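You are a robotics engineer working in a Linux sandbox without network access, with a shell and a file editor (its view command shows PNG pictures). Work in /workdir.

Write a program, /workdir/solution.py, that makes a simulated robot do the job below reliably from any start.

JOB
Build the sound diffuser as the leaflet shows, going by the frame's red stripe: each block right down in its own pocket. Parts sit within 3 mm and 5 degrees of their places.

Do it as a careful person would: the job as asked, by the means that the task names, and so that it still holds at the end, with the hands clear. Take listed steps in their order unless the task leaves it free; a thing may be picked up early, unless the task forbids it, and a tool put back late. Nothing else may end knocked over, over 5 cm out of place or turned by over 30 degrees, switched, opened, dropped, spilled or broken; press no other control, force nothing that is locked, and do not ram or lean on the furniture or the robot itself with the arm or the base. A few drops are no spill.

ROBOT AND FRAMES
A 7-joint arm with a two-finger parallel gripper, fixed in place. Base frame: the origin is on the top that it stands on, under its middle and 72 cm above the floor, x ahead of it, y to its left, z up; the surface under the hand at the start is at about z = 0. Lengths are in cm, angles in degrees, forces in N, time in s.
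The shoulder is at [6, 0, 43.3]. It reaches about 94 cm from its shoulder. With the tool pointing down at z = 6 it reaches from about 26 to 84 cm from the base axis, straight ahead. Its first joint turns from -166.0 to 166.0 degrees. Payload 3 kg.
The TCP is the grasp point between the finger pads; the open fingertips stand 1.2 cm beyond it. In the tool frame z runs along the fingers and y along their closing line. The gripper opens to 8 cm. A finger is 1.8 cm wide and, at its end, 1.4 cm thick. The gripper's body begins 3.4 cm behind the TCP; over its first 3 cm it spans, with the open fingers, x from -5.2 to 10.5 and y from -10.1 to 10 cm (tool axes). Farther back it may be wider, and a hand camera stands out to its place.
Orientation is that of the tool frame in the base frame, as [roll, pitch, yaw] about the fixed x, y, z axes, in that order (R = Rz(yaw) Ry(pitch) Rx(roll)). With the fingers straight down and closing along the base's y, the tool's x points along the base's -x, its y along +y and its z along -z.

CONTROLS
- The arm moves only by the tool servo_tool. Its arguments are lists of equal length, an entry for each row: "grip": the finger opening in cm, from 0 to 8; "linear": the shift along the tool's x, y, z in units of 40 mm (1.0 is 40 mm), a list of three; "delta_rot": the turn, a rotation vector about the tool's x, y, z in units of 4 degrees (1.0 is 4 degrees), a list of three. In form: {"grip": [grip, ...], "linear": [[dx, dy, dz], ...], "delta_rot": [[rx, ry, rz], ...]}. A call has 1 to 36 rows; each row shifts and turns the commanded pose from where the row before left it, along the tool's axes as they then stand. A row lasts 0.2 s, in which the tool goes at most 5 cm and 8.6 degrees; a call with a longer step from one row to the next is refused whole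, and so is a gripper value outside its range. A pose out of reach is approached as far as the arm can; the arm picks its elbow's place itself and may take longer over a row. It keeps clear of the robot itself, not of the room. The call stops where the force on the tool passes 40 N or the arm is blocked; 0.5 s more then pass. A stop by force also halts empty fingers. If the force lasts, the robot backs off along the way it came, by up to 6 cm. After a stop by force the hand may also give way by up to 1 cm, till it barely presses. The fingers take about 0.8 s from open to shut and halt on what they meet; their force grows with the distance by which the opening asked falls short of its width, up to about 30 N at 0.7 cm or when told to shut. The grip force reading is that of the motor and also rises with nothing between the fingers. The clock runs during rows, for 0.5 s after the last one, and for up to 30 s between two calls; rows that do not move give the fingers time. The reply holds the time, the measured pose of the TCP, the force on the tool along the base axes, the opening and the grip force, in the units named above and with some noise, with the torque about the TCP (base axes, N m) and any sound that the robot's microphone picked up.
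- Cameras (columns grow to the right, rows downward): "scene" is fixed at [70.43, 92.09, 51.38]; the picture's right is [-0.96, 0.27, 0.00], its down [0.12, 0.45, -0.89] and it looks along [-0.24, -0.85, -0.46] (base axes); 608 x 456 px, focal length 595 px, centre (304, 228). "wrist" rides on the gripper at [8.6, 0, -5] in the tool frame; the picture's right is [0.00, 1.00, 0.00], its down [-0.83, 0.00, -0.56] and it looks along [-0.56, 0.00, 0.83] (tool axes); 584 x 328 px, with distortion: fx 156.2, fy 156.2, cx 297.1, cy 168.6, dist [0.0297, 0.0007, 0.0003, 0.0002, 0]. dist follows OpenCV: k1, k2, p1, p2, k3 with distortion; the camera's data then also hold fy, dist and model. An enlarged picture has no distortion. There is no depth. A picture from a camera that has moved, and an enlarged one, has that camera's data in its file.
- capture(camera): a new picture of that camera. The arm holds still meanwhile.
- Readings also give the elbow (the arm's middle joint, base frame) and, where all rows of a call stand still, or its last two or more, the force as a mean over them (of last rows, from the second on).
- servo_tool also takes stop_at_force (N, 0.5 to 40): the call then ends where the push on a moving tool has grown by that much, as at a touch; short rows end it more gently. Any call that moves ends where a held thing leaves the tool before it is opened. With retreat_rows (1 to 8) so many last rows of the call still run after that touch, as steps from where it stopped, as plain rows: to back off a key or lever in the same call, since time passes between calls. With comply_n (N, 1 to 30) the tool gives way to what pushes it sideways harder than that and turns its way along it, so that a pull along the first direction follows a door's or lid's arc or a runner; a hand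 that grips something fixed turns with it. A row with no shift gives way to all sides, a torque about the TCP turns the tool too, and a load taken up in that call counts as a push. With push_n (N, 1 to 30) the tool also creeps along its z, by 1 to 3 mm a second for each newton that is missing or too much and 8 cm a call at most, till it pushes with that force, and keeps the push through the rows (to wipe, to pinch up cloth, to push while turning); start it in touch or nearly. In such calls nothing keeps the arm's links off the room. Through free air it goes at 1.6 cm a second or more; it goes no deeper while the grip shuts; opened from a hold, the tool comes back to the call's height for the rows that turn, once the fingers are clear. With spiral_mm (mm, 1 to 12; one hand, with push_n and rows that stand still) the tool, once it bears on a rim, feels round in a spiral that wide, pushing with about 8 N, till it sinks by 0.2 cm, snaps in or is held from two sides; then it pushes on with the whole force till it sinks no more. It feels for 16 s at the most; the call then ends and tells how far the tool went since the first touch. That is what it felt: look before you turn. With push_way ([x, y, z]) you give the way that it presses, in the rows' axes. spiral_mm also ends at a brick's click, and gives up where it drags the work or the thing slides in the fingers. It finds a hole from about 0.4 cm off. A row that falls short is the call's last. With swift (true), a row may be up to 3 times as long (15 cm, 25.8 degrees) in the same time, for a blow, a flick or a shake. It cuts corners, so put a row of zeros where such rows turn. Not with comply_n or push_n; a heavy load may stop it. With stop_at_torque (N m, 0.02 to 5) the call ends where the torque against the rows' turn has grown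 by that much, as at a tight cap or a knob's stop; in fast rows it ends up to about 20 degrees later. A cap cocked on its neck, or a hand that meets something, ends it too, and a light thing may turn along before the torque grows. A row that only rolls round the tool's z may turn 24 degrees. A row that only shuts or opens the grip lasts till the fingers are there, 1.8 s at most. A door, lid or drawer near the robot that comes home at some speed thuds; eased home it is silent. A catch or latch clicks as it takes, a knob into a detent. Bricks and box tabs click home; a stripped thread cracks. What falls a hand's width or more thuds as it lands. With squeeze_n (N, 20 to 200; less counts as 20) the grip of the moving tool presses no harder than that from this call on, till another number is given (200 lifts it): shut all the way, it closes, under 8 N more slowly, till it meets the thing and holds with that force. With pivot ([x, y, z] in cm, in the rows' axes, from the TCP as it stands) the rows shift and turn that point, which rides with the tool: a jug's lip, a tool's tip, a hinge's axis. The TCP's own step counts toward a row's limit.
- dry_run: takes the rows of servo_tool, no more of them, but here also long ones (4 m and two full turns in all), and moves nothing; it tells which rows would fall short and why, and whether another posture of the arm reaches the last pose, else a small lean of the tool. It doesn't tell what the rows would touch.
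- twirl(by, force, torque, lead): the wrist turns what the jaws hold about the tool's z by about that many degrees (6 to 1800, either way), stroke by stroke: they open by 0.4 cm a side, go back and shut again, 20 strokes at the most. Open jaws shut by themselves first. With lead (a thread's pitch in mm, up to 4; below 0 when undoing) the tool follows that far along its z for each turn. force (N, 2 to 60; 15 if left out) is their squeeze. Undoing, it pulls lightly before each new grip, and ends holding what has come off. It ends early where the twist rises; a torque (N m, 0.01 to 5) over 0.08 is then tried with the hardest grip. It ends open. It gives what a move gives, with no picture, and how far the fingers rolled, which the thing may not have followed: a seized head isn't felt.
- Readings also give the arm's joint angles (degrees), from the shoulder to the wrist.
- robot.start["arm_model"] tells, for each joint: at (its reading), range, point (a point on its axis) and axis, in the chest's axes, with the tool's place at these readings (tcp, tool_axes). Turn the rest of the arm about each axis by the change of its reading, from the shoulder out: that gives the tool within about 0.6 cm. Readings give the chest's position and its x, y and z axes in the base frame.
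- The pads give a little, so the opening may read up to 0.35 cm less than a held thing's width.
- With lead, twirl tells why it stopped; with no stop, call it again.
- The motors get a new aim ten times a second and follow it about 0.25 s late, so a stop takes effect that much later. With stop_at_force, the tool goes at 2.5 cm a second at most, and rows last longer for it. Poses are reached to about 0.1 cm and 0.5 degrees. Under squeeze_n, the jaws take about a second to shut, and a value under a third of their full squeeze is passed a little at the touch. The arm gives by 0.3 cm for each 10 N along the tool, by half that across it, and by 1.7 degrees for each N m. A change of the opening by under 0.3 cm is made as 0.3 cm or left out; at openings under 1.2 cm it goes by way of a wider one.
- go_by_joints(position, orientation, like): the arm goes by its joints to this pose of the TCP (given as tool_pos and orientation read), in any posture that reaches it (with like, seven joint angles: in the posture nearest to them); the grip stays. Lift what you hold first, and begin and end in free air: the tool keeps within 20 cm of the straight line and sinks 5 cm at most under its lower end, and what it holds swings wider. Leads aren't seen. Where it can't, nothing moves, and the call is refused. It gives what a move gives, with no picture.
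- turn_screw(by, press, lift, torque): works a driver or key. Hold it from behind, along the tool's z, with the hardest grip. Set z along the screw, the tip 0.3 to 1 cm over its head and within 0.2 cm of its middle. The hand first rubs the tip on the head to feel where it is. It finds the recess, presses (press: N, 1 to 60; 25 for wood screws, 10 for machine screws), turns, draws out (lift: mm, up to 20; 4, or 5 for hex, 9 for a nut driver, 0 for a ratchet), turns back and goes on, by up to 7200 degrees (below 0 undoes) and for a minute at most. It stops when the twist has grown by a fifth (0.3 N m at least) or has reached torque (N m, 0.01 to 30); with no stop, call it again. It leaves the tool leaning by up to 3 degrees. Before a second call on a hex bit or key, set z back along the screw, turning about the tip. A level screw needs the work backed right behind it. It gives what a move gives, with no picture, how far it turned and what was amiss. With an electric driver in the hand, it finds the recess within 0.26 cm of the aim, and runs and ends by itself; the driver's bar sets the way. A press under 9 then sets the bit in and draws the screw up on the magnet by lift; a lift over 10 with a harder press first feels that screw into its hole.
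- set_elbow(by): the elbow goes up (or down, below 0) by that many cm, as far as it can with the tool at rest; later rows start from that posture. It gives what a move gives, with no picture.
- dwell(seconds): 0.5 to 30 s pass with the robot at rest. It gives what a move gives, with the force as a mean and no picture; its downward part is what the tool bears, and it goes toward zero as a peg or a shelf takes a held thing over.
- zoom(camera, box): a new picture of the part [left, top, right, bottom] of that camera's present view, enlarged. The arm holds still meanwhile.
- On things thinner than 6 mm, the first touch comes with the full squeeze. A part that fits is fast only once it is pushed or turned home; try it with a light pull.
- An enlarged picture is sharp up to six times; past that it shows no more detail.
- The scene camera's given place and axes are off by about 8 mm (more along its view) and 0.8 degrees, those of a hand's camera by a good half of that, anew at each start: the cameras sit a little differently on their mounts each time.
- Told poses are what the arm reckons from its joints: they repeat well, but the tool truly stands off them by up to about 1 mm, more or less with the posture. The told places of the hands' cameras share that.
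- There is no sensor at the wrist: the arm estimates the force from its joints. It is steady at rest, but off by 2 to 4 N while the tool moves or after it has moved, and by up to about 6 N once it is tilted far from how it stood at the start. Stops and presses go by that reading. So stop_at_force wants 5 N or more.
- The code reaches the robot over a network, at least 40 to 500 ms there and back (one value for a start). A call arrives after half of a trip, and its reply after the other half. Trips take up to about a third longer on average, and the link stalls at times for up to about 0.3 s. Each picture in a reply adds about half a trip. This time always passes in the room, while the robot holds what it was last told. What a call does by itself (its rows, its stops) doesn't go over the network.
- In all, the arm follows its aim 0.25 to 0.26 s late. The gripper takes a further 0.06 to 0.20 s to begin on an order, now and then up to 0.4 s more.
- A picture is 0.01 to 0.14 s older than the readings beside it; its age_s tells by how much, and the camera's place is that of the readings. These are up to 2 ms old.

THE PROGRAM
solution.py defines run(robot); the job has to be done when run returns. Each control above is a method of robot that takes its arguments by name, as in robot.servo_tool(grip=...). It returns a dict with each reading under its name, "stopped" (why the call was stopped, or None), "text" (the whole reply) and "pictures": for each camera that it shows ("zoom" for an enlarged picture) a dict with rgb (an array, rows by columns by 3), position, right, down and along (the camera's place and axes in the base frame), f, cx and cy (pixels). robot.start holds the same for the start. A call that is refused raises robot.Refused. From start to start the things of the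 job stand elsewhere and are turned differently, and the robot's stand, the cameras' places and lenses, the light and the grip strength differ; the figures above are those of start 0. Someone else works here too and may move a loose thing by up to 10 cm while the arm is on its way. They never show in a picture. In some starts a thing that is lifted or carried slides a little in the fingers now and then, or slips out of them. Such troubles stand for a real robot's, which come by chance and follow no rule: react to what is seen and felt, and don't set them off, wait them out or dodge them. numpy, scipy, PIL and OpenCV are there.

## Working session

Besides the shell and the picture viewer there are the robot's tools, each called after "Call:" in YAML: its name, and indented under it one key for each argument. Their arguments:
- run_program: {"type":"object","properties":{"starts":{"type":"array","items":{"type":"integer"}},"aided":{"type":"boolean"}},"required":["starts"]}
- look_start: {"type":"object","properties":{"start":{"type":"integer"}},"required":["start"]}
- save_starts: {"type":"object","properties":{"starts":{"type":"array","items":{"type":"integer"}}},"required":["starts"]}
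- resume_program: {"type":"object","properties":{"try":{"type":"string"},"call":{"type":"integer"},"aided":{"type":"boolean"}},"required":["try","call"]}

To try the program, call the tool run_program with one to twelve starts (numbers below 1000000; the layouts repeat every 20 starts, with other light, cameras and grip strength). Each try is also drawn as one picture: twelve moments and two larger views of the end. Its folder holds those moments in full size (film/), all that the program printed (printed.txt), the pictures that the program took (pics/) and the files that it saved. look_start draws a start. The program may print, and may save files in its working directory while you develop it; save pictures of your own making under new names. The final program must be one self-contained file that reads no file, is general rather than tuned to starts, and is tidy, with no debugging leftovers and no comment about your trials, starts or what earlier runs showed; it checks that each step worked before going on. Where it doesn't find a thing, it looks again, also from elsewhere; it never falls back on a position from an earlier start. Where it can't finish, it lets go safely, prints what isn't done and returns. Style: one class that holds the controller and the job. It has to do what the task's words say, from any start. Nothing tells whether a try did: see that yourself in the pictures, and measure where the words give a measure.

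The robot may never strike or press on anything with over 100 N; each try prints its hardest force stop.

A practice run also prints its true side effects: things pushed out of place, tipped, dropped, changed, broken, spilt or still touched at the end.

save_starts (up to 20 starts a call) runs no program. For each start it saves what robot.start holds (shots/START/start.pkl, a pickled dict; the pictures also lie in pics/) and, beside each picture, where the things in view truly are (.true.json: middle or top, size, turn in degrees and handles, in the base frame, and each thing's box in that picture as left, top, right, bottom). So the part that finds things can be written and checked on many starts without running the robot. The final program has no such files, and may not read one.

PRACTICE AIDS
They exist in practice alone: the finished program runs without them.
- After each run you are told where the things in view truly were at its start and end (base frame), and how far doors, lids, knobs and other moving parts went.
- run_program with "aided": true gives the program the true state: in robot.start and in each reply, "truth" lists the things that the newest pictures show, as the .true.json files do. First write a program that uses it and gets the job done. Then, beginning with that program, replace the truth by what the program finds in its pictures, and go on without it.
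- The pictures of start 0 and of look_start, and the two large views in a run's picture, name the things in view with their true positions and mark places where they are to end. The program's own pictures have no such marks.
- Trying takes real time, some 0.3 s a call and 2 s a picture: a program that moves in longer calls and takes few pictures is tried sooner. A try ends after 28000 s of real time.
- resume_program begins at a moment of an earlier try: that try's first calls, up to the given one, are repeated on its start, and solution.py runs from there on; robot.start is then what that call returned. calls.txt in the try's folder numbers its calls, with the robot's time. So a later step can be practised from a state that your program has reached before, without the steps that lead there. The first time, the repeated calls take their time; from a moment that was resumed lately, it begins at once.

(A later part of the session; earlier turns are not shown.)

Call:
run_program:
  starts: [123,43,49,134,0,1,9,15,5,12,17,18]

```text
start 123: the program crashed; ended at 104 s after 42 calls; force stops 0; side effects: none; picture: runs/031_start123/film.png
truly, at the start (base frame, cm): teal diffuser block middle [79.3, 22.5, 4.5], turned -140.0 degrees; cream diffuser block middle [44.3, -3.0, 2.5], turned -133.0 degrees; brown diffuser block middle [69.7, 32.1, 5.5], turned -137.0 degrees; orange diffuser block middle [79.3, 32.1, 3.5], turned -130.0 degrees; teal diffuser block middle [69.7, 41.7, 4.5], turned -134.0 degrees; orange diffuser block middle [34.6, -3.0, 3.5], turned -138.0 degrees; brown diffuser block middle [39.6, -10.9, 5.5], turned 94.0 degrees; teal diffuser block middle [44.3, 6.6, 4.5], turned -135.0 degrees; cream diffuser block middle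 [34.6, 6.6, 2.5], turned -139.0 degrees; brown diffuser block middle [74.5, 46.5, 5.5], turned -132.0 degrees; cream diffuser block middle [74.5, 36.9, 2.5], turned -136.0 degrees; teal diffuser block middle [49.1, 1.8, 4.5], turned -140.0 degrees; cream diffuser block middle [39.5, 11.5, 2.5], turned -133.0 degrees; orange diffuser block middle [29.8, 1.8, 3.5], turned -137.0 degrees; cream diffuser block middle [74.5, 27.3, 2.5], turned -130.0 degrees; orange diffuser block middle [64.9, 36.9, 3.5], turned -134.0 degrees
truly, at the end (base frame, cm): teal diffuser block middle [79.3, 22.5, 4.5], turned -140.0 degrees; cream diffuser block middle [44.3, -3.0, 2.5], turned -133.0 degrees; brown diffuser block middle [69.7, 32.1, 5.5], turned -137.0 degrees; orange diffuser block middle [79.3, 32.1, 3.5], turned -130.0 degrees; teal diffuser block middle [69.7, 41.7, 4.5], turned -134.0 degrees; orange diffuser block middle [34.6, -3.0, 3.5], turned -138.0 degrees; brown diffuser block middle [39.6, -10.9, 5.5], turned 94.0 degrees; teal diffuser block middle [44.3, 6.6, 4.5], turned -135.0 degrees; cream diffuser block middle [34.6, 6.6, 2.5], turned -139.0 degrees; brown diffuser block middle [74.5, 46.5, 5.5], turned -132.0 degrees; cream diffuser block middle [74.5, 36.9, 2.5], turned -136.0 degrees; teal diffuser block middle [49.1, 1.8, 4.5], turned -140.0 degrees; cream diffuser block middle [39.5, 11.5, 2.5], turned -133.0 degrees; orange diffuser block middle [29.8, 1.8, 3.5], turned -137.0 degrees; cream diffuser block middle [74.5, 27.3, 2.5], turned -130.0 degrees; orange diffuser block middle [64.9, 36.9, 3.5], turned -134.0 degrees
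0 moves, 0 slips, 0 inserts; frame [57.   19.71  2.25] 0.95 [16.96, 40.56, 33.18]
Traceback (most recent call last):
  File "solution.py", line 1648, in run
    _run(rec)
    ~~~~^^^^^
  File "solution.py", line 1597, in run
    DiffuserBuilder(robot).run()
    ~~~~~~~~~~~~~~~~~~~~~~~~~~^^
  File "solution.py", line 1610, in _open_only
    there = self.travel(raised(home_pose(bearing), -10))
  File "solution.py", line 512, in travel
    stopped = self.follow(way)
  File "solution.py", line 365, in follow
    self.reading = self.robot.servo_tool(
                   ~~~~~~~~~~~~~~~~~~~~~^
  File "solution.py", line 1627, in call
    r = getattr(self._r, name)(**kw)
Refused: row 14 steps farther than a row can; nothing moved

start 43: the program crashed; ended at 119 s after 42 calls; force stops 0; side effects: none; picture: runs/031_start43/film.png
truly, at the start (base frame, cm): teal diffuser block middle [79.3, 22.5, 4.5], turned -140.0 degrees; cream diffuser block middle [44.3, -3.0, 2.5], turned -133.0 degrees; brown diffuser block middle [69.7, 32.1, 5.5], turned -137.0 degrees; orange diffuser block middle [79.3, 32.1, 3.5], turned -130.0 degrees; teal diffuser block middle [69.7, 41.7, 4.5], turned -134.0 degrees; orange diffuser block middle [34.6, -3.0, 3.5], turned -138.0 degrees; brown diffuser block middle [39.6, -10.9, 5.5], turned 94.0 degrees; teal diffuser block middle [44.3, 6.6, 4.5], turned -135.0 degrees; cream diffuser block middle [34.6, 6.6, 2.5], turned -139.0 degrees; brown diffuser block middle [74.5, 46.5, 5.5], turned -132.0 degrees; cream diffuser block middle [74.5, 36.9, 2.5], turned -136.0 degrees; teal diffuser block middle [49.1, 1.8, 4.5], turned -140.0 degrees; cream diffuser block middle [39.5, 11.5, 2.5], turned -133.0 degrees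; orange diffuser block middle [29.8, 1.8, 3.5], turned -137.0 degrees; cream diffuser block middle [74.5, 27.3, 2.5], turned -130.0 degrees; orange diffuser block middle [64.9, 36.9, 3.5], turned -134.0 degrees
truly, at the end (base frame, cm): teal diffuser block middle [79.3, 22.5, 4.5], turned -140.0 degrees; cream diffuser block middle [44.3, -3.0, 2.5], turned -133.0 degrees; brown diffuser block middle [69.7, 32.1, 5.5], turned -137.0 degrees; orange diffuser block middle [79.3, 32.1, 3.5], turned -130.0 degrees; teal diffuser block middle [69.7, 41.7, 4.5], turned -134.0 degrees; orange diffuser block middle [34.6, -3.0, 3.5], turned -138.0 degrees; brown diffuser block middle [39.6, -10.9, 5.5], turned 94.0 degrees; teal diffuser block middle [44.3, 6.6, 4.5], turned -135.0 degrees; cream diffuser block middle [34.6, 6.6, 2.5], turned -139.0 degrees; brown diffuser block middle [74.5, 46.5, 5.5], turned -132.0 degrees; cream diffuser block middle [74.5, 36.9, 2.5], turned -136.0 degrees; teal diffuser block middle [49.1, 1.8, 4.5], turned -140.0 degrees; cream diffuser block middle [39.5, 11.5, 2.5], turned -133.0 degrees; orange diffuser block middle [29.8, 1.8, 3.5], turned -137.0 degrees; cream diffuser block middle [74.5, 27.3, 2.5], turned -130.0 degrees; orange diffuser block middle [64.9, 36.9, 3.5], turned -134.0 degrees
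0 moves, 0 slips, 0 inserts; frame [57.04 19.86  2.85] 0.95 [16.8, 40.47, 33.15]
Traceback (most recent call last):
  File "solution.py", line 1648, in run
    _run(rec)
    ~~~~^^^^^
  File "solution.py", line 1597, in run
    DiffuserBuilder(robot).run()
    ~~~~~~~~~~~~~~~~~~~~~~~~~~^^
  File "solution.py", line 1610, in _open_only
    there = self.travel(raised(home_pose(bearing), -10))
  File "solution.py", line 512, in travel
    stopped = self.follow(way)
  File "solution.py", line 365, in follow
    self.reading = self.robot.servo_tool(
                   ~~~~~~~~~~~~~~~~~~~~~^
  File "solution.py", line 1627, in call
    r = getattr(self._r, name)(**kw)
Refused: row 14 steps farther than a row can; nothing moved

start 49: the program crashed; ended at 104 s after 42 calls; force stops 0; side effects: none; picture: runs/031_start49/film.png
truly, at the start (base frame, cm): teal diffuser block middle [75.8, 18.9, 4.5], turned -140.0 degrees; cream diffuser block middle [40.7, -6.5, 2.5], turned -133.0 degrees; brown diffuser block middle [66.2, 28.6, 5.5], turned -137.0 degrees; orange diffuser block middle [75.8, 28.6, 3.5], turned -130.0 degrees; teal diffuser block middle [66.2, 38.2, 4.5], turned -134.0 degrees; orange diffuser block middle [31.1, -6.5, 3.5], turned -138.0 degrees; brown diffuser block middle [34.9, -13.6, 5.5], turned 112.0 degrees; teal diffuser block middle [40.7, 3.1, 4.5], turned -135.0 degrees; cream diffuser block middle [31.1, 3.1, 2.5], turned -139.0 degrees; brown diffuser block middle [71.0, 43.0, 5.5], turned -132.0 degrees; cream diffuser block middle [71.0, 33.4, 2.5], turned -136.0 degrees; teal diffuser block middle [45.5, -1.7, 4.5], turned -140.0 degrees; cream diffuser block middle [35.9, 7.9, 2.5], turned -133.0 degrees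; orange diffuser block middle [26.3, -1.7, 3.5], turned -137.0 degrees; cream diffuser block middle [71.0, 23.8, 2.5], turned -130.0 degrees; orange diffuser block middle [61.4, 33.4, 3.5], turned -134.0 degrees
truly, at the end (base frame, cm): teal diffuser block middle [75.8, 18.9, 4.5], turned -140.0 degrees; cream diffuser block middle [40.7, -6.5, 2.5], turned -133.0 degrees; brown diffuser block middle [66.2, 28.6, 5.5], turned -137.0 degrees; orange diffuser block middle [75.8, 28.6, 3.5], turned -130.0 degrees; teal diffuser block middle [66.2, 38.2, 4.5], turned -134.0 degrees; orange diffuser block middle [31.1, -6.5, 3.5], turned -138.0 degrees; brown diffuser block middle [34.9, -13.6, 5.5], turned 112.0 degrees; teal diffuser block middle [40.7, 3.1, 4.5], turned -135.0 degrees; cream diffuser block middle [31.1, 3.1, 2.5], turned -139.0 degrees; brown diffuser block middle [71.0, 43.0, 5.5], turned -132.0 degrees; cream diffuser block middle [71.0, 33.4, 2.5], turned -136.0 degrees; teal diffuser block middle [45.5, -1.7, 4.5], turned -140.0 degrees; cream diffuser block middle [35.9, 7.9, 2.5], turned -133.0 degrees; orange diffuser block middle [26.3, -1.7, 3.5], turned -137.0 degrees; cream diffuser block middle [71.0, 23.8, 2.5], turned -130.0 degrees; orange diffuser block middle [61.4, 33.4, 3.5], turned -134.0 degrees
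0 moves, 0 slips, 0 inserts; frame [56.09 19.33  2.07] 0.56 [16.99, 40.65, 33.1]
Traceback (most recent call last):
  File "solution.py", line 1648, in run
    _run(rec)
    ~~~~^^^^^
  File "solution.py", line 1597, in run
    DiffuserBuilder(robot).run()
    ~~~~~~~~~~~~~~~~~~~~~~~~~~^^
  File "solution.py", line 1610, in _open_only
    there = self.travel(raised(home_pose(bearing), -10))
  File "solution.py", line 512, in travel
    stopped = self.follow(way)
  File "solution.py", line 365, in follow
    self.reading = self.robot.servo_tool(
                   ~~~~~~~~~~~~~~~~~~~~~^
  File "solution.py", line 1627, in call
    r = getattr(self._r, name)(**kw)
Refused: row 14 steps farther than a row can; nothing moved

start 134: the program crashed; ended at 101 s after 41 calls; force stops 0; side effects: none; picture: runs/031_start134/film.png
truly, at the start (base frame, cm): teal diffuser block middle [79.3, 22.5, 4.5], turned -140.0 degrees; cream diffuser block middle [44.3, -3.0, 2.5], turned -133.0 degrees; brown diffuser block middle [69.7, 32.1, 5.5], turned -137.0 degrees; orange diffuser block middle [79.3, 32.1, 3.5], turned -130.0 degrees; teal diffuser block middle [69.7, 41.7, 4.5], turned -134.0 degrees; orange diffuser block middle [34.6, -3.0, 3.5], turned -138.0 degrees; brown diffuser block middle [38.6, -9.3, 5.5], turned 126.0 degrees; teal diffuser block middle [44.3, 6.6, 4.5], turned -135.0 degrees; cream diffuser block middle [34.6, 6.6, 2.5], turned -139.0 degrees; brown diffuser block middle [74.5, 46.5, 5.5], turned -132.0 degrees; cream diffuser block middle [74.5, 36.9, 2.5], turned -136.0 degrees; teal diffuser block middle [49.1, 1.8, 4.5], turned -140.0 degrees; cream diffuser block middle [39.5, 11.5, 2.5], turned -133.0 degrees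; orange diffuser block middle [29.8, 1.8, 3.5], turned -137.0 degrees; cream diffuser block middle [74.5, 27.3, 2.5], turned -130.0 degrees; orange diffuser block middle [64.9, 36.9, 3.5], turned -134.0 degrees
truly, at the end (base frame, cm): teal diffuser block middle [79.3, 22.5, 4.5], turned -140.0 degrees; cream diffuser block middle [44.3, -3.0, 2.5], turned -133.0 degrees; brown diffuser block middle [69.7, 32.1, 5.5], turned -137.0 degrees; orange diffuser block middle [79.3, 32.1, 3.5], turned -130.0 degrees; teal diffuser block middle [69.7, 41.7, 4.5], turned -134.0 degrees; orange diffuser block middle [34.6, -3.0, 3.5], turned -138.0 degrees; brown diffuser block middle [38.6, -9.3, 5.5], turned 126.0 degrees; teal diffuser block middle [44.3, 6.6, 4.5], turned -135.0 degrees; cream diffuser block middle [34.6, 6.6, 2.5], turned -139.0 degrees; brown diffuser block middle [74.5, 46.5, 5.5], turned -132.0 degrees; cream diffuser block middle [74.5, 36.9, 2.5], turned -136.0 degrees; teal diffuser block middle [49.1, 1.8, 4.5], turned -140.0 degrees; cream diffuser block middle [39.5, 11.5, 2.5], turned -133.0 degrees; orange diffuser block middle [29.8, 1.8, 3.5], turned -137.0 degrees; cream diffuser block middle [74.5, 27.3, 2.5], turned -130.0 degrees; orange diffuser block middle [64.9, 36.9, 3.5], turned -134.0 degrees
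0 moves, 0 slips, 0 inserts; frame [56.72 19.96  1.8 ] 0.95 [16.79, 40.51, 33.46]
Traceback (most recent call last):
  File "solution.py", line 1648, in run
    _run(rec)
    ~~~~^^^^^
  File "solution.py", line 1597, in run
    DiffuserBuilder(robot).run()
    ~~~~~~~~~~~~~~~~~~~~~~~~~~^^
  File "solution.py", line 1610, in _open_only
    there = self.travel(raised(home_pose(bearing), -10))
  File "solution.py", line 512, in travel
    stopped = self.follow(way)
  File "solution.py", line 365, in follow
    self.reading = self.robot.servo_tool(
                   ~~~~~~~~~~~~~~~~~~~~~^
  File "solution.py", line 1627, in call
    r = getattr(self._r, name)(**kw)
Refused: row 14 steps farther than a row can; nothing moved

start 0: the program crashed; ended at 119 s after 44 calls; force stops 0; side effects: none; picture: runs/031_start0/film.png
truly, at the start (base frame, cm): teal diffuser block middle [75.8, 18.9, 4.5], turned -140.0 degrees; cream diffuser block middle [40.7, -6.5, 2.5], turned -133.0 degrees; brown diffuser block middle [66.2, 28.6, 5.5], turned -137.0 degrees; orange diffuser block middle [76.7, 28.0, 3.5], turned -94.0 degrees; teal diffuser block middle [66.2, 38.2, 4.5], turned -134.0 degrees; orange diffuser block middle [31.1, -6.5, 3.5], turned -138.0 degrees; brown diffuser block middle [34.3, -13.5, 5.5], turned 108.0 degrees; teal diffuser block middle [40.7, 3.1, 4.5], turned -135.0 degrees; cream diffuser block middle [31.1, 3.1, 2.5], turned -139.0 degrees; brown diffuser block middle [71.0, 43.0, 5.5], turned -132.0 degrees; cream diffuser block middle [71.0, 33.4, 2.5], turned -136.0 degrees; teal diffuser block middle [45.5, -1.7, 4.5], turned -140.0 degrees; cream diffuser block middle [35.9, 7.9, 2.5], turned -133.0 degrees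; orange diffuser block middle [26.3, -1.7, 3.5], turned -137.0 degrees; cream diffuser block middle [71.0, 23.8, 2.5], turned -130.0 degrees; orange diffuser block middle [61.4, 33.4, 3.5], turned -134.0 degrees
truly, at the end (base frame, cm): teal diffuser block middle [75.8, 18.9, 4.5], turned -140.0 degrees; cream diffuser block middle [40.7, -6.5, 2.5], turned -133.0 degrees; brown diffuser block middle [66.2, 28.6, 5.5], turned -137.0 degrees; orange diffuser block middle [76.7, 28.0, 3.5], turned -94.0 degrees; teal diffuser block middle [66.2, 38.2, 4.5], turned -134.0 degrees; orange diffuser block middle [31.1, -6.5, 3.5], turned -138.0 degrees; brown diffuser block middle [34.3, -13.5, 5.5], turned 108.0 degrees; teal diffuser block middle [40.7, 3.1, 4.5], turned -135.0 degrees; cream diffuser block middle [31.1, 3.1, 2.5], turned -139.0 degrees; brown diffuser block middle [71.0, 43.0, 5.5], turned -132.0 degrees; cream diffuser block middle [71.0, 33.4, 2.5], turned -136.0 degrees; teal diffuser block middle [45.5, -1.7, 4.5], turned -140.0 degrees; cream diffuser block middle [35.9, 7.9, 2.5], turned -133.0 degrees; orange diffuser block middle [26.3, -1.7, 3.5], turned -137.0 degrees; cream diffuser block middle [71.0, 23.8, 2.5], turned -130.0 degrees; orange diffuser block middle [61.4, 33.4, 3.5], turned -134.0 degrees
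0 moves, 0 slips, 0 inserts; frame [59.53 20.65  2.19] 0.11 [17.15, 40.54, 33.34]
Traceback (most recent call last):
  File "solution.py", line 1648, in run
    _run(rec)
    ~~~~^^^^^
  File "solution.py", line 1597, in run
    DiffuserBuilder(robot).run()
    ~~~~~~~~~~~~~~~~~~~~~~~~~~^^
  File "solution.py", line 1610, in _open_only
    there = self.travel(raised(home_pose(bearing), -10))
  File "solution.py", line 512, in travel
    stopped = self.follow(way)
  File "solution.py", line 365, in follow
    self.reading = self.robot.servo_tool(
                   ~~~~~~~~~~~~~~~~~~~~~^
  File "solution.py", line 1627, in call
    r = getattr(self._r, name)(**kw)
Refused: row 14 steps farther than a row can; nothing moved

start 1: the program crashed; ended at 102 s after 40 calls; force stops 0; side effects: none; picture: runs/031_start1/film.png
truly, at the start (base frame, cm): teal diffuser block middle [75.8, 18.9, 4.5], turned -140.0 degrees; cream diffuser block middle [40.7, -6.5, 2.5], turned -133.0 degrees; brown diffuser block middle [66.2, 28.6, 5.5], turned -137.0 degrees; orange diffuser block middle [75.8, 28.6, 3.5], turned -130.0 degrees; teal diffuser block middle [66.2, 38.2, 4.5], turned -134.0 degrees; orange diffuser block middle [31.1, -6.5, 3.5], turned -138.0 degrees; brown diffuser block middle [35.9, -11.3, 5.5], turned -131.0 degrees; teal diffuser block middle [40.7, 3.1, 4.5], turned -135.0 degrees; cream diffuser block middle [31.1, 3.1, 2.5], turned -139.0 degrees; brown diffuser block middle [71.0, 43.0, 5.5], turned -132.0 degrees; cream diffuser block middle [71.0, 33.4, 2.5], turned -136.0 degrees; teal diffuser block middle [45.5, -1.7, 4.5], turned -140.0 degrees; cream diffuser block middle [35.9, 7.9, 2.5], turned -133.0 degrees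; orange diffuser block middle [26.3, -1.7, 3.5], turned -137.0 degrees; cream diffuser block middle [71.0, 23.8, 2.5], turned -130.0 degrees; orange diffuser block middle [61.4, 33.4, 3.5], turned -134.0 degrees
truly, at the end (base frame, cm): teal diffuser block middle [75.8, 18.9, 4.5], turned -140.0 degrees; cream diffuser block middle [40.7, -6.5, 2.5], turned -133.0 degrees; brown diffuser block middle [66.2, 28.6, 5.5], turned -137.0 degrees; orange diffuser block middle [75.8, 28.6, 3.5], turned -130.0 degrees; teal diffuser block middle [66.2, 38.2, 4.5], turned -134.0 degrees; orange diffuser block middle [31.1, -6.5, 3.5], turned -138.0 degrees; brown diffuser block middle [35.9, -11.3, 5.5], turned -131.0 degrees; teal diffuser block middle [40.7, 3.1, 4.5], turned -135.0 degrees; cream diffuser block middle [31.1, 3.1, 2.5], turned -139.0 degrees; brown diffuser block middle [71.0, 43.0, 5.5], turned -132.0 degrees; cream diffuser block middle [71.0, 33.4, 2.5], turned -136.0 degrees; teal diffuser block middle [45.5, -1.7, 4.5], turned -140.0 degrees; cream diffuser block middle [35.9, 7.9, 2.5], turned -133.0 degrees; orange diffuser block middle [26.3, -1.7, 3.5], turned -137.0 degrees; cream diffuser block middle [71.0, 23.8, 2.5], turned -130.0 degrees; orange diffuser block middle [61.4, 33.4, 3.5], turned -134.0 degrees
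0 moves, 0 slips, 0 inserts; frame [56.39 18.54  1.56] 0.54 [16.85, 40.42, 33.27]
Traceback (most recent call last):
  File "solution.py", line 1648, in run
    _run(rec)
    ~~~~^^^^^
  File "solution.py", line 1597, in run
    DiffuserBuilder(robot).run()
    ~~~~~~~~~~~~~~~~~~~~~~~~~~^^
  File "solution.py", line 1610, in _open_only
    there = self.travel(raised(home_pose(bearing), -10))
  File "solution.py", line 512, in travel
    stopped = self.follow(way)
  File "solution.py", line 365, in follow
    self.reading = self.robot.servo_tool(
                   ~~~~~~~~~~~~~~~~~~~~~^
  File "solution.py", line 1627, in call
    r = getattr(self._r, name)(**kw)
Refused: row 14 steps farther than a row can; nothing moved

start 9: the program crashed; ended at 111 s after 40 calls; force stops 0; side effects: none; picture: runs/031_start9/film.png
truly, at the start (base frame, cm): teal diffuser block middle [75.8, 18.9, 4.5], turned -140.0 degrees; cream diffuser block middle [40.7, -6.5, 2.5], turned -133.0 degrees; brown diffuser block middle [66.2, 28.6, 5.5], turned -137.0 degrees; orange diffuser block middle [75.8, 28.6, 3.5], turned -130.0 degrees; teal diffuser block middle [66.2, 38.2, 4.5], turned -134.0 degrees; orange diffuser block middle [31.1, -6.5, 3.5], turned -138.0 degrees; brown diffuser block middle [34.9, -13.6, 5.5], turned 112.0 degrees; teal diffuser block middle [40.7, 3.1, 4.5], turned -135.0 degrees; cream diffuser block middle [31.1, 3.1, 2.5], turned -139.0 degrees; brown diffuser block middle [71.0, 43.0, 5.5], turned -132.0 degrees; cream diffuser block middle [71.0, 33.4, 2.5], turned -136.0 degrees; teal diffuser block middle [45.5, -1.7, 4.5], turned -140.0 degrees; cream diffuser block middle [35.9, 7.9, 2.5], turned -133.0 degrees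; orange diffuser block middle [26.3, -1.7, 3.5], turned -137.0 degrees; cream diffuser block middle [71.0, 23.8, 2.5], turned -130.0 degrees; orange diffuser block middle [61.4, 33.4, 3.5], turned -134.0 degrees
truly, at the end (base frame, cm): teal diffuser block middle [75.8, 18.9, 4.5], turned -140.0 degrees; cream diffuser block middle [40.7, -6.5, 2.5], turned -133.0 degrees; brown diffuser block middle [66.2, 28.6, 5.5], turned -137.0 degrees; orange diffuser block middle [75.8, 28.6, 3.5], turned -130.0 degrees; teal diffuser block middle [66.2, 38.2, 4.5], turned -134.0 degrees; orange diffuser block middle [31.1, -6.5, 3.5], turned -138.0 degrees; brown diffuser block middle [34.9, -13.6, 5.5], turned 112.0 degrees; teal diffuser block middle [40.7, 3.1, 4.5], turned -135.0 degrees; cream diffuser block middle [31.1, 3.1, 2.5], turned -139.0 degrees; brown diffuser block middle [71.0, 43.0, 5.5], turned -132.0 degrees; cream diffuser block middle [71.0, 33.4, 2.5], turned -136.0 degrees; teal diffuser block middle [45.5, -1.7, 4.5], turned -140.0 degrees; cream diffuser block middle [35.9, 7.9, 2.5], turned -133.0 degrees; orange diffuser block middle [26.3, -1.7, 3.5], turned -137.0 degrees; cream diffuser block middle [71.0, 23.8, 2.5], turned -130.0 degrees; orange diffuser block middle [61.4, 33.4, 3.5], turned -134.0 degrees
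0 moves, 0 slips, 0 inserts; frame [56.05 19.02  1.21] 0.55 [17.12, 40.73, 33.42]
Traceback (most recent call last):
  File "solution.py", line 1648, in run
    _run(rec)
    ~~~~^^^^^
  File "solution.py", line 1597, in run
    DiffuserBuilder(robot).run()
    ~~~~~~~~~~~~~~~~~~~~~~~~~~^^
  File "solution.py", line 1610, in _open_only
    there = self.travel(raised(home_pose(bearing), -10))
  File "solution.py", line 512, in travel
    stopped = self.follow(way)
  File "solution.py", line 365, in follow
    self.reading = self.robot.servo_tool(
                   ~~~~~~~~~~~~~~~~~~~~~^
  File "solution.py", line 1627, in call
    r = getattr(self._r, name)(**kw)
Refused: row 14 steps farther than a row can; nothing moved

start 15: the program crashed; ended at 105 s after 42 calls; force stops 0; side effects: none; picture: runs/031_start15/film.png
truly, at the start (base frame, cm): teal diffuser block middle [75.8, 18.9, 4.5], turned -140.0 degrees; cream diffuser block middle [40.7, -6.5, 2.5], turned -133.0 degrees; brown diffuser block middle [66.2, 27.4, 5.5], turned 81.0 degrees; orange diffuser block middle [75.8, 28.6, 3.5], turned -130.0 degrees; teal diffuser block middle [66.2, 38.2, 4.5], turned -134.0 degrees; orange diffuser block middle [31.1, -6.5, 3.5], turned -138.0 degrees; brown diffuser block middle [36.1, -16.3, 5.5], turned -135.0 degrees; teal diffuser block middle [40.7, 3.1, 4.5], turned -135.0 degrees; cream diffuser block middle [31.1, 3.1, 2.5], turned -139.0 degrees; brown diffuser block middle [71.0, 43.0, 5.5], turned -132.0 degrees; cream diffuser block middle [71.0, 33.4, 2.5], turned -136.0 degrees; teal diffuser block middle [45.5, -1.7, 4.5], turned -140.0 degrees; cream diffuser block middle [35.9, 7.9, 2.5], turned -133.0 degrees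; orange diffuser block middle [26.3, -1.7, 3.5], turned -137.0 degrees; cream diffuser block middle [71.0, 23.8, 2.5], turned -130.0 degrees; orange diffuser block middle [61.4, 33.4, 3.5], turned -134.0 degrees
truly, at the end (base frame, cm): teal diffuser block middle [75.8, 18.9, 4.5], turned -140.0 degrees; cream diffuser block middle [40.7, -6.5, 2.5], turned -133.0 degrees; brown diffuser block middle [66.2, 27.4, 5.5], turned 81.0 degrees; orange diffuser block middle [75.8, 28.6, 3.5], turned -130.0 degrees; teal diffuser block middle [66.2, 38.2, 4.5], turned -134.0 degrees; orange diffuser block middle [31.1, -6.5, 3.5], turned -138.0 degrees; brown diffuser block middle [36.1, -16.3, 5.5], turned -135.0 degrees; teal diffuser block middle [40.7, 3.1, 4.5], turned -135.0 degrees; cream diffuser block middle [31.1, 3.1, 2.5], turned -139.0 degrees; brown diffuser block middle [71.0, 43.0, 5.5], turned -132.0 degrees; cream diffuser block middle [71.0, 33.4, 2.5], turned -136.0 degrees; teal diffuser block middle [45.5, -1.7, 4.5], turned -140.0 degrees; cream diffuser block middle [35.9, 7.9, 2.5], turned -133.0 degrees; orange diffuser block middle [26.3, -1.7, 3.5], turned -137.0 degrees; cream diffuser block middle [71.0, 23.8, 2.5], turned -130.0 degrees; orange diffuser block middle [61.4, 33.4, 3.5], turned -134.0 degrees
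0 moves, 0 slips, 0 inserts; frame [56.03 19.23  2.24] 0.55 [17.03, 40.56, 33.17]
Traceback (most recent call last):
  File "solution.py", line 1648, in run
    _run(rec)
    ~~~~^^^^^
  File "solution.py", line 1597, in run
    DiffuserBuilder(robot).run()
    ~~~~~~~~~~~~~~~~~~~~~~~~~~^^
  File "solution.py", line 1610, in _open_only
    there = self.travel(raised(home_pose(bearing), -10))
  File "solution.py", line 512, in travel
    stopped = self.follow(way)
  File "solution.py", line 365, in follow
    self.reading = self.robot.servo_tool(
                   ~~~~~~~~~~~~~~~~~~~~~^
  File "solution.py", line 1627, in call
    r = getattr(self._r, name)(**kw)
Refused: row 14 steps farther than a row can; nothing moved

start 5: the program crashed; ended at 106 s after 42 calls; force stops 0; side effects: none; picture: runs/031_start5/film.png
truly, at the start (base frame, cm): teal diffuser block middle [79.3, 22.5, 4.5], turned -140.0 degrees; cream diffuser block middle [44.3, -3.0, 2.5], turned -133.0 degrees; brown diffuser block middle [69.7, 32.1, 5.5], turned -137.0 degrees; orange diffuser block middle [80.3, 31.9, 3.5], turned 4.0 degrees; teal diffuser block middle [69.7, 41.7, 4.5], turned -134.0 degrees; orange diffuser block middle [34.6, -3.0, 3.5], turned -138.0 degrees; brown diffuser block middle [39.5, -7.8, 5.5], turned -131.0 degrees; teal diffuser block middle [44.3, 6.6, 4.5], turned -135.0 degrees; cream diffuser block middle [34.6, 6.6, 2.5], turned -139.0 degrees; brown diffuser block middle [74.5, 46.5, 5.5], turned -132.0 degrees; cream diffuser block middle [74.5, 36.9, 2.5], turned -136.0 degrees; teal diffuser block middle [49.1, 1.8, 4.5], turned -140.0 degrees; cream diffuser block middle [39.5, 11.5, 2.5], turned -133.0 degrees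; orange diffuser block middle [29.8, 1.8, 3.5], turned -137.0 degrees; cream diffuser block middle [74.5, 27.3, 2.5], turned -130.0 degrees; orange diffuser block middle [64.9, 36.9, 3.5], turned -134.0 degrees
truly, at the end (base frame, cm): teal diffuser block middle [79.3, 22.5, 4.5], turned -140.0 degrees; cream diffuser block middle [44.3, -3.0, 2.5], turned -133.0 degrees; brown diffuser block middle [69.7, 32.1, 5.5], turned -137.0 degrees; orange diffuser block middle [80.3, 31.9, 3.5], turned 4.0 degrees; teal diffuser block middle [69.7, 41.7, 4.5], turned -134.0 degrees; orange diffuser block middle [34.6, -3.0, 3.5], turned -138.0 degrees; brown diffuser block middle [39.5, -7.8, 5.5], turned -131.0 degrees; teal diffuser block middle [44.3, 6.6, 4.5], turned -135.0 degrees; cream diffuser block middle [34.6, 6.6, 2.5], turned -139.0 degrees; brown diffuser block middle [74.5, 46.5, 5.5], turned -132.0 degrees; cream diffuser block middle [74.5, 36.9, 2.5], turned -136.0 degrees; teal diffuser block middle [49.1, 1.8, 4.5], turned -140.0 degrees; cream diffuser block middle [39.5, 11.5, 2.5], turned -133.0 degrees; orange diffuser block middle [29.8, 1.8, 3.5], turned -137.0 degrees; cream diffuser block middle [74.5, 27.3, 2.5], turned -130.0 degrees; orange diffuser block middle [64.9, 36.9, 3.5], turned -134.0 degrees
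0 moves, 0 slips, 0 inserts; frame [56.44 18.93  2.53] 0.97 [16.64, 40.43, 33.21]
Traceback (most recent call last):
  File "solution.py", line 1648, in run
    _run(rec)
    ~~~~^^^^^
  File "solution.py", line 1597, in run
    DiffuserBuilder(robot).run()
    ~~~~~~~~~~~~~~~~~~~~~~~~~~^^
  File "solution.py", line 1610, in _open_only
    there = self.travel(raised(home_pose(bearing), -10))
  File "solution.py", line 512, in travel
    stopped = self.follow(way)
  File "solution.py", line 365, in follow
    self.reading = self.robot.servo_tool(
                   ~~~~~~~~~~~~~~~~~~~~~^
  File "solution.py", line 1627, in call
    r = getattr(self._r, name)(**kw)
Refused: row 14 steps farther than a row can; nothing moved

start 12: the program crashed; ended at 112 s after 42 calls; force stops 0; side effects: none; picture: runs/031_start12/film.png
truly, at the start (base frame, cm): teal diffuser block middle [79.3, 22.5, 4.5], turned -140.0 degrees; cream diffuser block middle [44.3, -3.0, 2.5], turned -133.0 degrees; brown diffuser block middle [69.7, 32.1, 5.5], turned -137.0 degrees; orange diffuser block middle [79.3, 32.1, 3.5], turned -130.0 degrees; teal diffuser block middle [69.7, 41.7, 4.5], turned -134.0 degrees; orange diffuser block middle [34.6, -3.0, 3.5], turned -138.0 degrees; brown diffuser block middle [37.1, -12.8, 5.5], turned -100.0 degrees; teal diffuser block middle [44.3, 6.6, 4.5], turned -135.0 degrees; cream diffuser block middle [34.6, 6.6, 2.5], turned -139.0 degrees; brown diffuser block middle [74.5, 46.5, 5.5], turned -132.0 degrees; cream diffuser block middle [74.5, 36.9, 2.5], turned -136.0 degrees; teal diffuser block middle [49.1, 1.8, 4.5], turned -140.0 degrees; cream diffuser block middle [39.5, 11.5, 2.5], turned -133.0 degrees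; orange diffuser block middle [29.8, 1.8, 3.5], turned -137.0 degrees; cream diffuser block middle [74.5, 27.3, 2.5], turned -130.0 degrees; orange diffuser block middle [64.9, 36.9, 3.5], turned -134.0 degrees
truly, at the end (base frame, cm): teal diffuser block middle [79.3, 22.5, 4.5], turned -140.0 degrees; cream diffuser block middle [44.3, -3.0, 2.5], turned -133.0 degrees; brown diffuser block middle [69.7, 32.1, 5.5], turned -137.0 degrees; orange diffuser block middle [79.3, 32.1, 3.5], turned -130.0 degrees; teal diffuser block middle [69.7, 41.7, 4.5], turned -134.0 degrees; orange diffuser block middle [34.6, -3.0, 3.5], turned -138.0 degrees; brown diffuser block middle [37.1, -12.8, 5.5], turned -100.0 degrees; teal diffuser block middle [44.3, 6.6, 4.5], turned -135.0 degrees; cream diffuser block middle [34.6, 6.6, 2.5], turned -139.0 degrees; brown diffuser block middle [74.5, 46.5, 5.5], turned -132.0 degrees; cream diffuser block middle [74.5, 36.9, 2.5], turned -136.0 degrees; teal diffuser block middle [49.1, 1.8, 4.5], turned -140.0 degrees; cream diffuser block middle [39.5, 11.5, 2.5], turned -133.0 degrees; orange diffuser block middle [29.8, 1.8, 3.5], turned -137.0 degrees; cream diffuser block middle [74.5, 27.3, 2.5], turned -130.0 degrees; orange diffuser block middle [64.9, 36.9, 3.5], turned -134.0 degrees
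0 moves, 0 slips, 0 inserts; frame [56.66 19.54  2.3 ] 0.96 [17.18, 40.6, 33.48]
Traceback (most recent call last):
  File "solution.py", line 1648, in run
    _run(rec)
    ~~~~^^^^^
  File "solution.py", line 1597, in run
    DiffuserBuilder(robot).run()
    ~~~~~~~~~~~~~~~~~~~~~~~~~~^^
  File "solution.py", line 1610, in _open_only
    there = self.travel(raised(home_pose(bearing), -10))
  File "solution.py", line 512, in travel
    stopped = self.follow(way)
  File "solution.py", line 365, in follow
    self.reading = self.robot.servo_tool(
                   ~~~~~~~~~~~~~~~~~~~~~^
  File "solution.py", line 1627, in call
    r = getattr(self._r, name)(**kw)
Refused: row 14 steps farther than a row can; nothing moved

start 17: the program crashed; ended at 102 s after 42 calls; force stops 0; side effects: none; picture: runs/031_start17/film.png
truly, at the start (base frame, cm): teal diffuser block middle [79.3, 22.5, 4.5], turned -140.0 degrees; cream diffuser block middle [44.3, -3.0, 2.5], turned -133.0 degrees; brown diffuser block middle [69.7, 32.1, 5.5], turned -137.0 degrees; orange diffuser block middle [79.3, 32.1, 3.5], turned -130.0 degrees; teal diffuser block middle [70.5, 42.9, 4.5], turned -169.0 degrees; orange diffuser block middle [34.6, -3.0, 3.5], turned -138.0 degrees; brown diffuser block middle [39.5, -7.8, 5.5], turned -131.0 degrees; teal diffuser block middle [44.3, 6.6, 4.5], turned -135.0 degrees; cream diffuser block middle [34.6, 6.6, 2.5], turned -139.0 degrees; brown diffuser block middle [74.5, 46.5, 5.5], turned -132.0 degrees; cream diffuser block middle [74.5, 36.9, 2.5], turned -136.0 degrees; teal diffuser block middle [49.1, 1.8, 4.5], turned -140.0 degrees; cream diffuser block middle [39.5, 11.5, 2.5], turned -133.0 degrees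; orange diffuser block middle [29.8, 1.8, 3.5], turned -137.0 degrees; cream diffuser block middle [76.2, 26.9, 2.5], turned -55.0 degrees; orange diffuser block middle [64.9, 36.9, 3.5], turned -134.0 degrees
truly, at the end (base frame, cm): teal diffuser block middle [79.3, 22.5, 4.5], turned -140.0 degrees; cream diffuser block middle [44.3, -3.0, 2.5], turned -133.0 degrees; brown diffuser block middle [69.7, 32.1, 5.5], turned -137.0 degrees; orange diffuser block middle [79.3, 32.1, 3.5], turned -130.0 degrees; teal diffuser block middle [70.5, 42.9, 4.5], turned -169.0 degrees; orange diffuser block middle [34.6, -3.0, 3.5], turned -138.0 degrees; brown diffuser block middle [39.5, -7.8, 5.5], turned -131.0 degrees; teal diffuser block middle [44.3, 6.6, 4.5], turned -135.0 degrees; cream diffuser block middle [34.6, 6.6, 2.5], turned -139.0 degrees; brown diffuser block middle [74.5, 46.5, 5.5], turned -132.0 degrees; cream diffuser block middle [74.5, 36.9, 2.5], turned -136.0 degrees; teal diffuser block middle [49.1, 1.8, 4.5], turned -140.0 degrees; cream diffuser block middle [39.5, 11.5, 2.5], turned -133.0 degrees; orange diffuser block middle [29.8, 1.8, 3.5], turned -137.0 degrees; cream diffuser block middle [76.2, 26.9, 2.5], turned -55.0 degrees; orange diffuser block middle [64.9, 36.9, 3.5], turned -134.0 degrees
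0 moves, 0 slips, 0 inserts; frame [57.03 19.55  2.24] 0.87 [17.06, 40.58, 33.18]
Traceback (most recent call last):
  File "solution.py", line 1648, in run
    _run(rec)
    ~~~~^^^^^
  File "solution.py", line 1597, in run
    DiffuserBuilder(robot).run()
    ~~~~~~~~~~~~~~~~~~~~~~~~~~^^
  File "solution.py", line 1610, in _open_only
    there = self.travel(raised(home_pose(bearing), -10))
  File "solution.py", line 512, in travel
    stopped = self.follow(way)
  File "solution.py", line 365, in follow
    self.reading = self.robot.servo_tool(
                   ~~~~~~~~~~~~~~~~~~~~~^
  File "solution.py", line 1627, in call
    r = getattr(self._r, name)(**kw)
Refused: row 14 steps farther than a row can; nothing moved

start 18: the program crashed; ended at 129 s after 47 calls; force stops 0; side effects: none; picture: runs/031_start18/film.png
truly, at the start (base frame, cm): teal diffuser block middle [79.3, 22.5, 4.5], turned -140.0 degrees; cream diffuser block middle [44.3, -3.0, 2.5], turned -133.0 degrees; brown diffuser block middle [69.7, 32.1, 5.5], turned -137.0 degrees; orange diffuser block middle [79.3, 32.1, 3.5], turned -130.0 degrees; teal diffuser block middle [70.1, 42.9, 4.5], turned 91.0 degrees; orange diffuser block middle [34.6, -3.0, 3.5], turned -138.0 degrees; brown diffuser block middle [33.5, -23.0, 2.2], turned 145.0 degrees; teal diffuser block middle [44.3, 6.6, 4.5], turned -135.0 degrees; cream diffuser block middle [34.6, 6.6, 2.5], turned -139.0 degrees; brown diffuser block middle [74.5, 46.5, 5.5], turned -132.0 degrees; cream diffuser block middle [74.5, 36.9, 2.5], turned -136.0 degrees; teal diffuser block middle [51.6, -0.3, 4.5], turned -61.0 degrees; cream diffuser block middle [39.5, 11.5, 2.5], turned -133.0 degrees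; orange diffuser block middle [29.8, 1.8, 3.5], turned -137.0 degrees; cream diffuser block middle [74.5, 27.3, 2.5], turned -130.0 degrees; orange diffuser block middle [64.9, 36.9, 3.5], turned -134.0 degrees
truly, at the end (base frame, cm): teal diffuser block middle [79.3, 22.5, 4.5], turned -140.0 degrees; cream diffuser block middle [44.3, -3.0, 2.5], turned -133.0 degrees; brown diffuser block middle [69.7, 32.1, 5.5], turned -137.0 degrees; orange diffuser block middle [79.3, 32.1, 3.5], turned -130.0 degrees; teal diffuser block middle [70.1, 42.9, 4.5], turned 91.0 degrees; orange diffuser block middle [34.6, -3.0, 3.5], turned -138.0 degrees; brown diffuser block middle [33.5, -23.0, 2.2], turned 145.0 degrees; teal diffuser block middle [44.3, 6.6, 4.5], turned -135.0 degrees; cream diffuser block middle [34.6, 6.6, 2.5], turned -139.0 degrees; brown diffuser block middle [74.5, 46.5, 5.5], turned -132.0 degrees; cream diffuser block middle [74.5, 36.9, 2.5], turned -136.0 degrees; teal diffuser block middle [51.6, -0.3, 4.5], turned -61.0 degrees; cream diffuser block middle [39.5, 11.5, 2.5], turned -133.0 degrees; orange diffuser block middle [29.8, 1.8, 3.5], turned -137.0 degrees; cream diffuser block middle [74.5, 27.3, 2.5], turned -130.0 degrees; orange diffuser block middle [64.9, 36.9, 3.5], turned -134.0 degrees
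0 moves, 0 slips, 0 inserts; frame [56.4  19.93  1.82] 0.94 [17.11, 40.45, 33.33]
Traceback (most recent call last):
  File "solution.py", line 1648, in run
    _run(rec)
    ~~~~^^^^^
  File "solution.py", line 1597, in run
    DiffuserBuilder(robot).run()
    ~~~~~~~~~~~~~~~~~~~~~~~~~~^^
  File "solution.py", line 1610, in _open_only
    there = self.travel(raised(home_pose(bearing), -10))
  File "solution.py", line 512, in travel
    stopped = self.follow(way)
  File "solution.py", line 365, in follow
    self.reading = self.robot.servo_tool(
                   ~~~~~~~~~~~~~~~~~~~~~^
  File "solution.py", line 1627, in call
    r = getattr(self._r, name)(**kw)
Refused: row 14 steps farther than a row can; nothing moved
```

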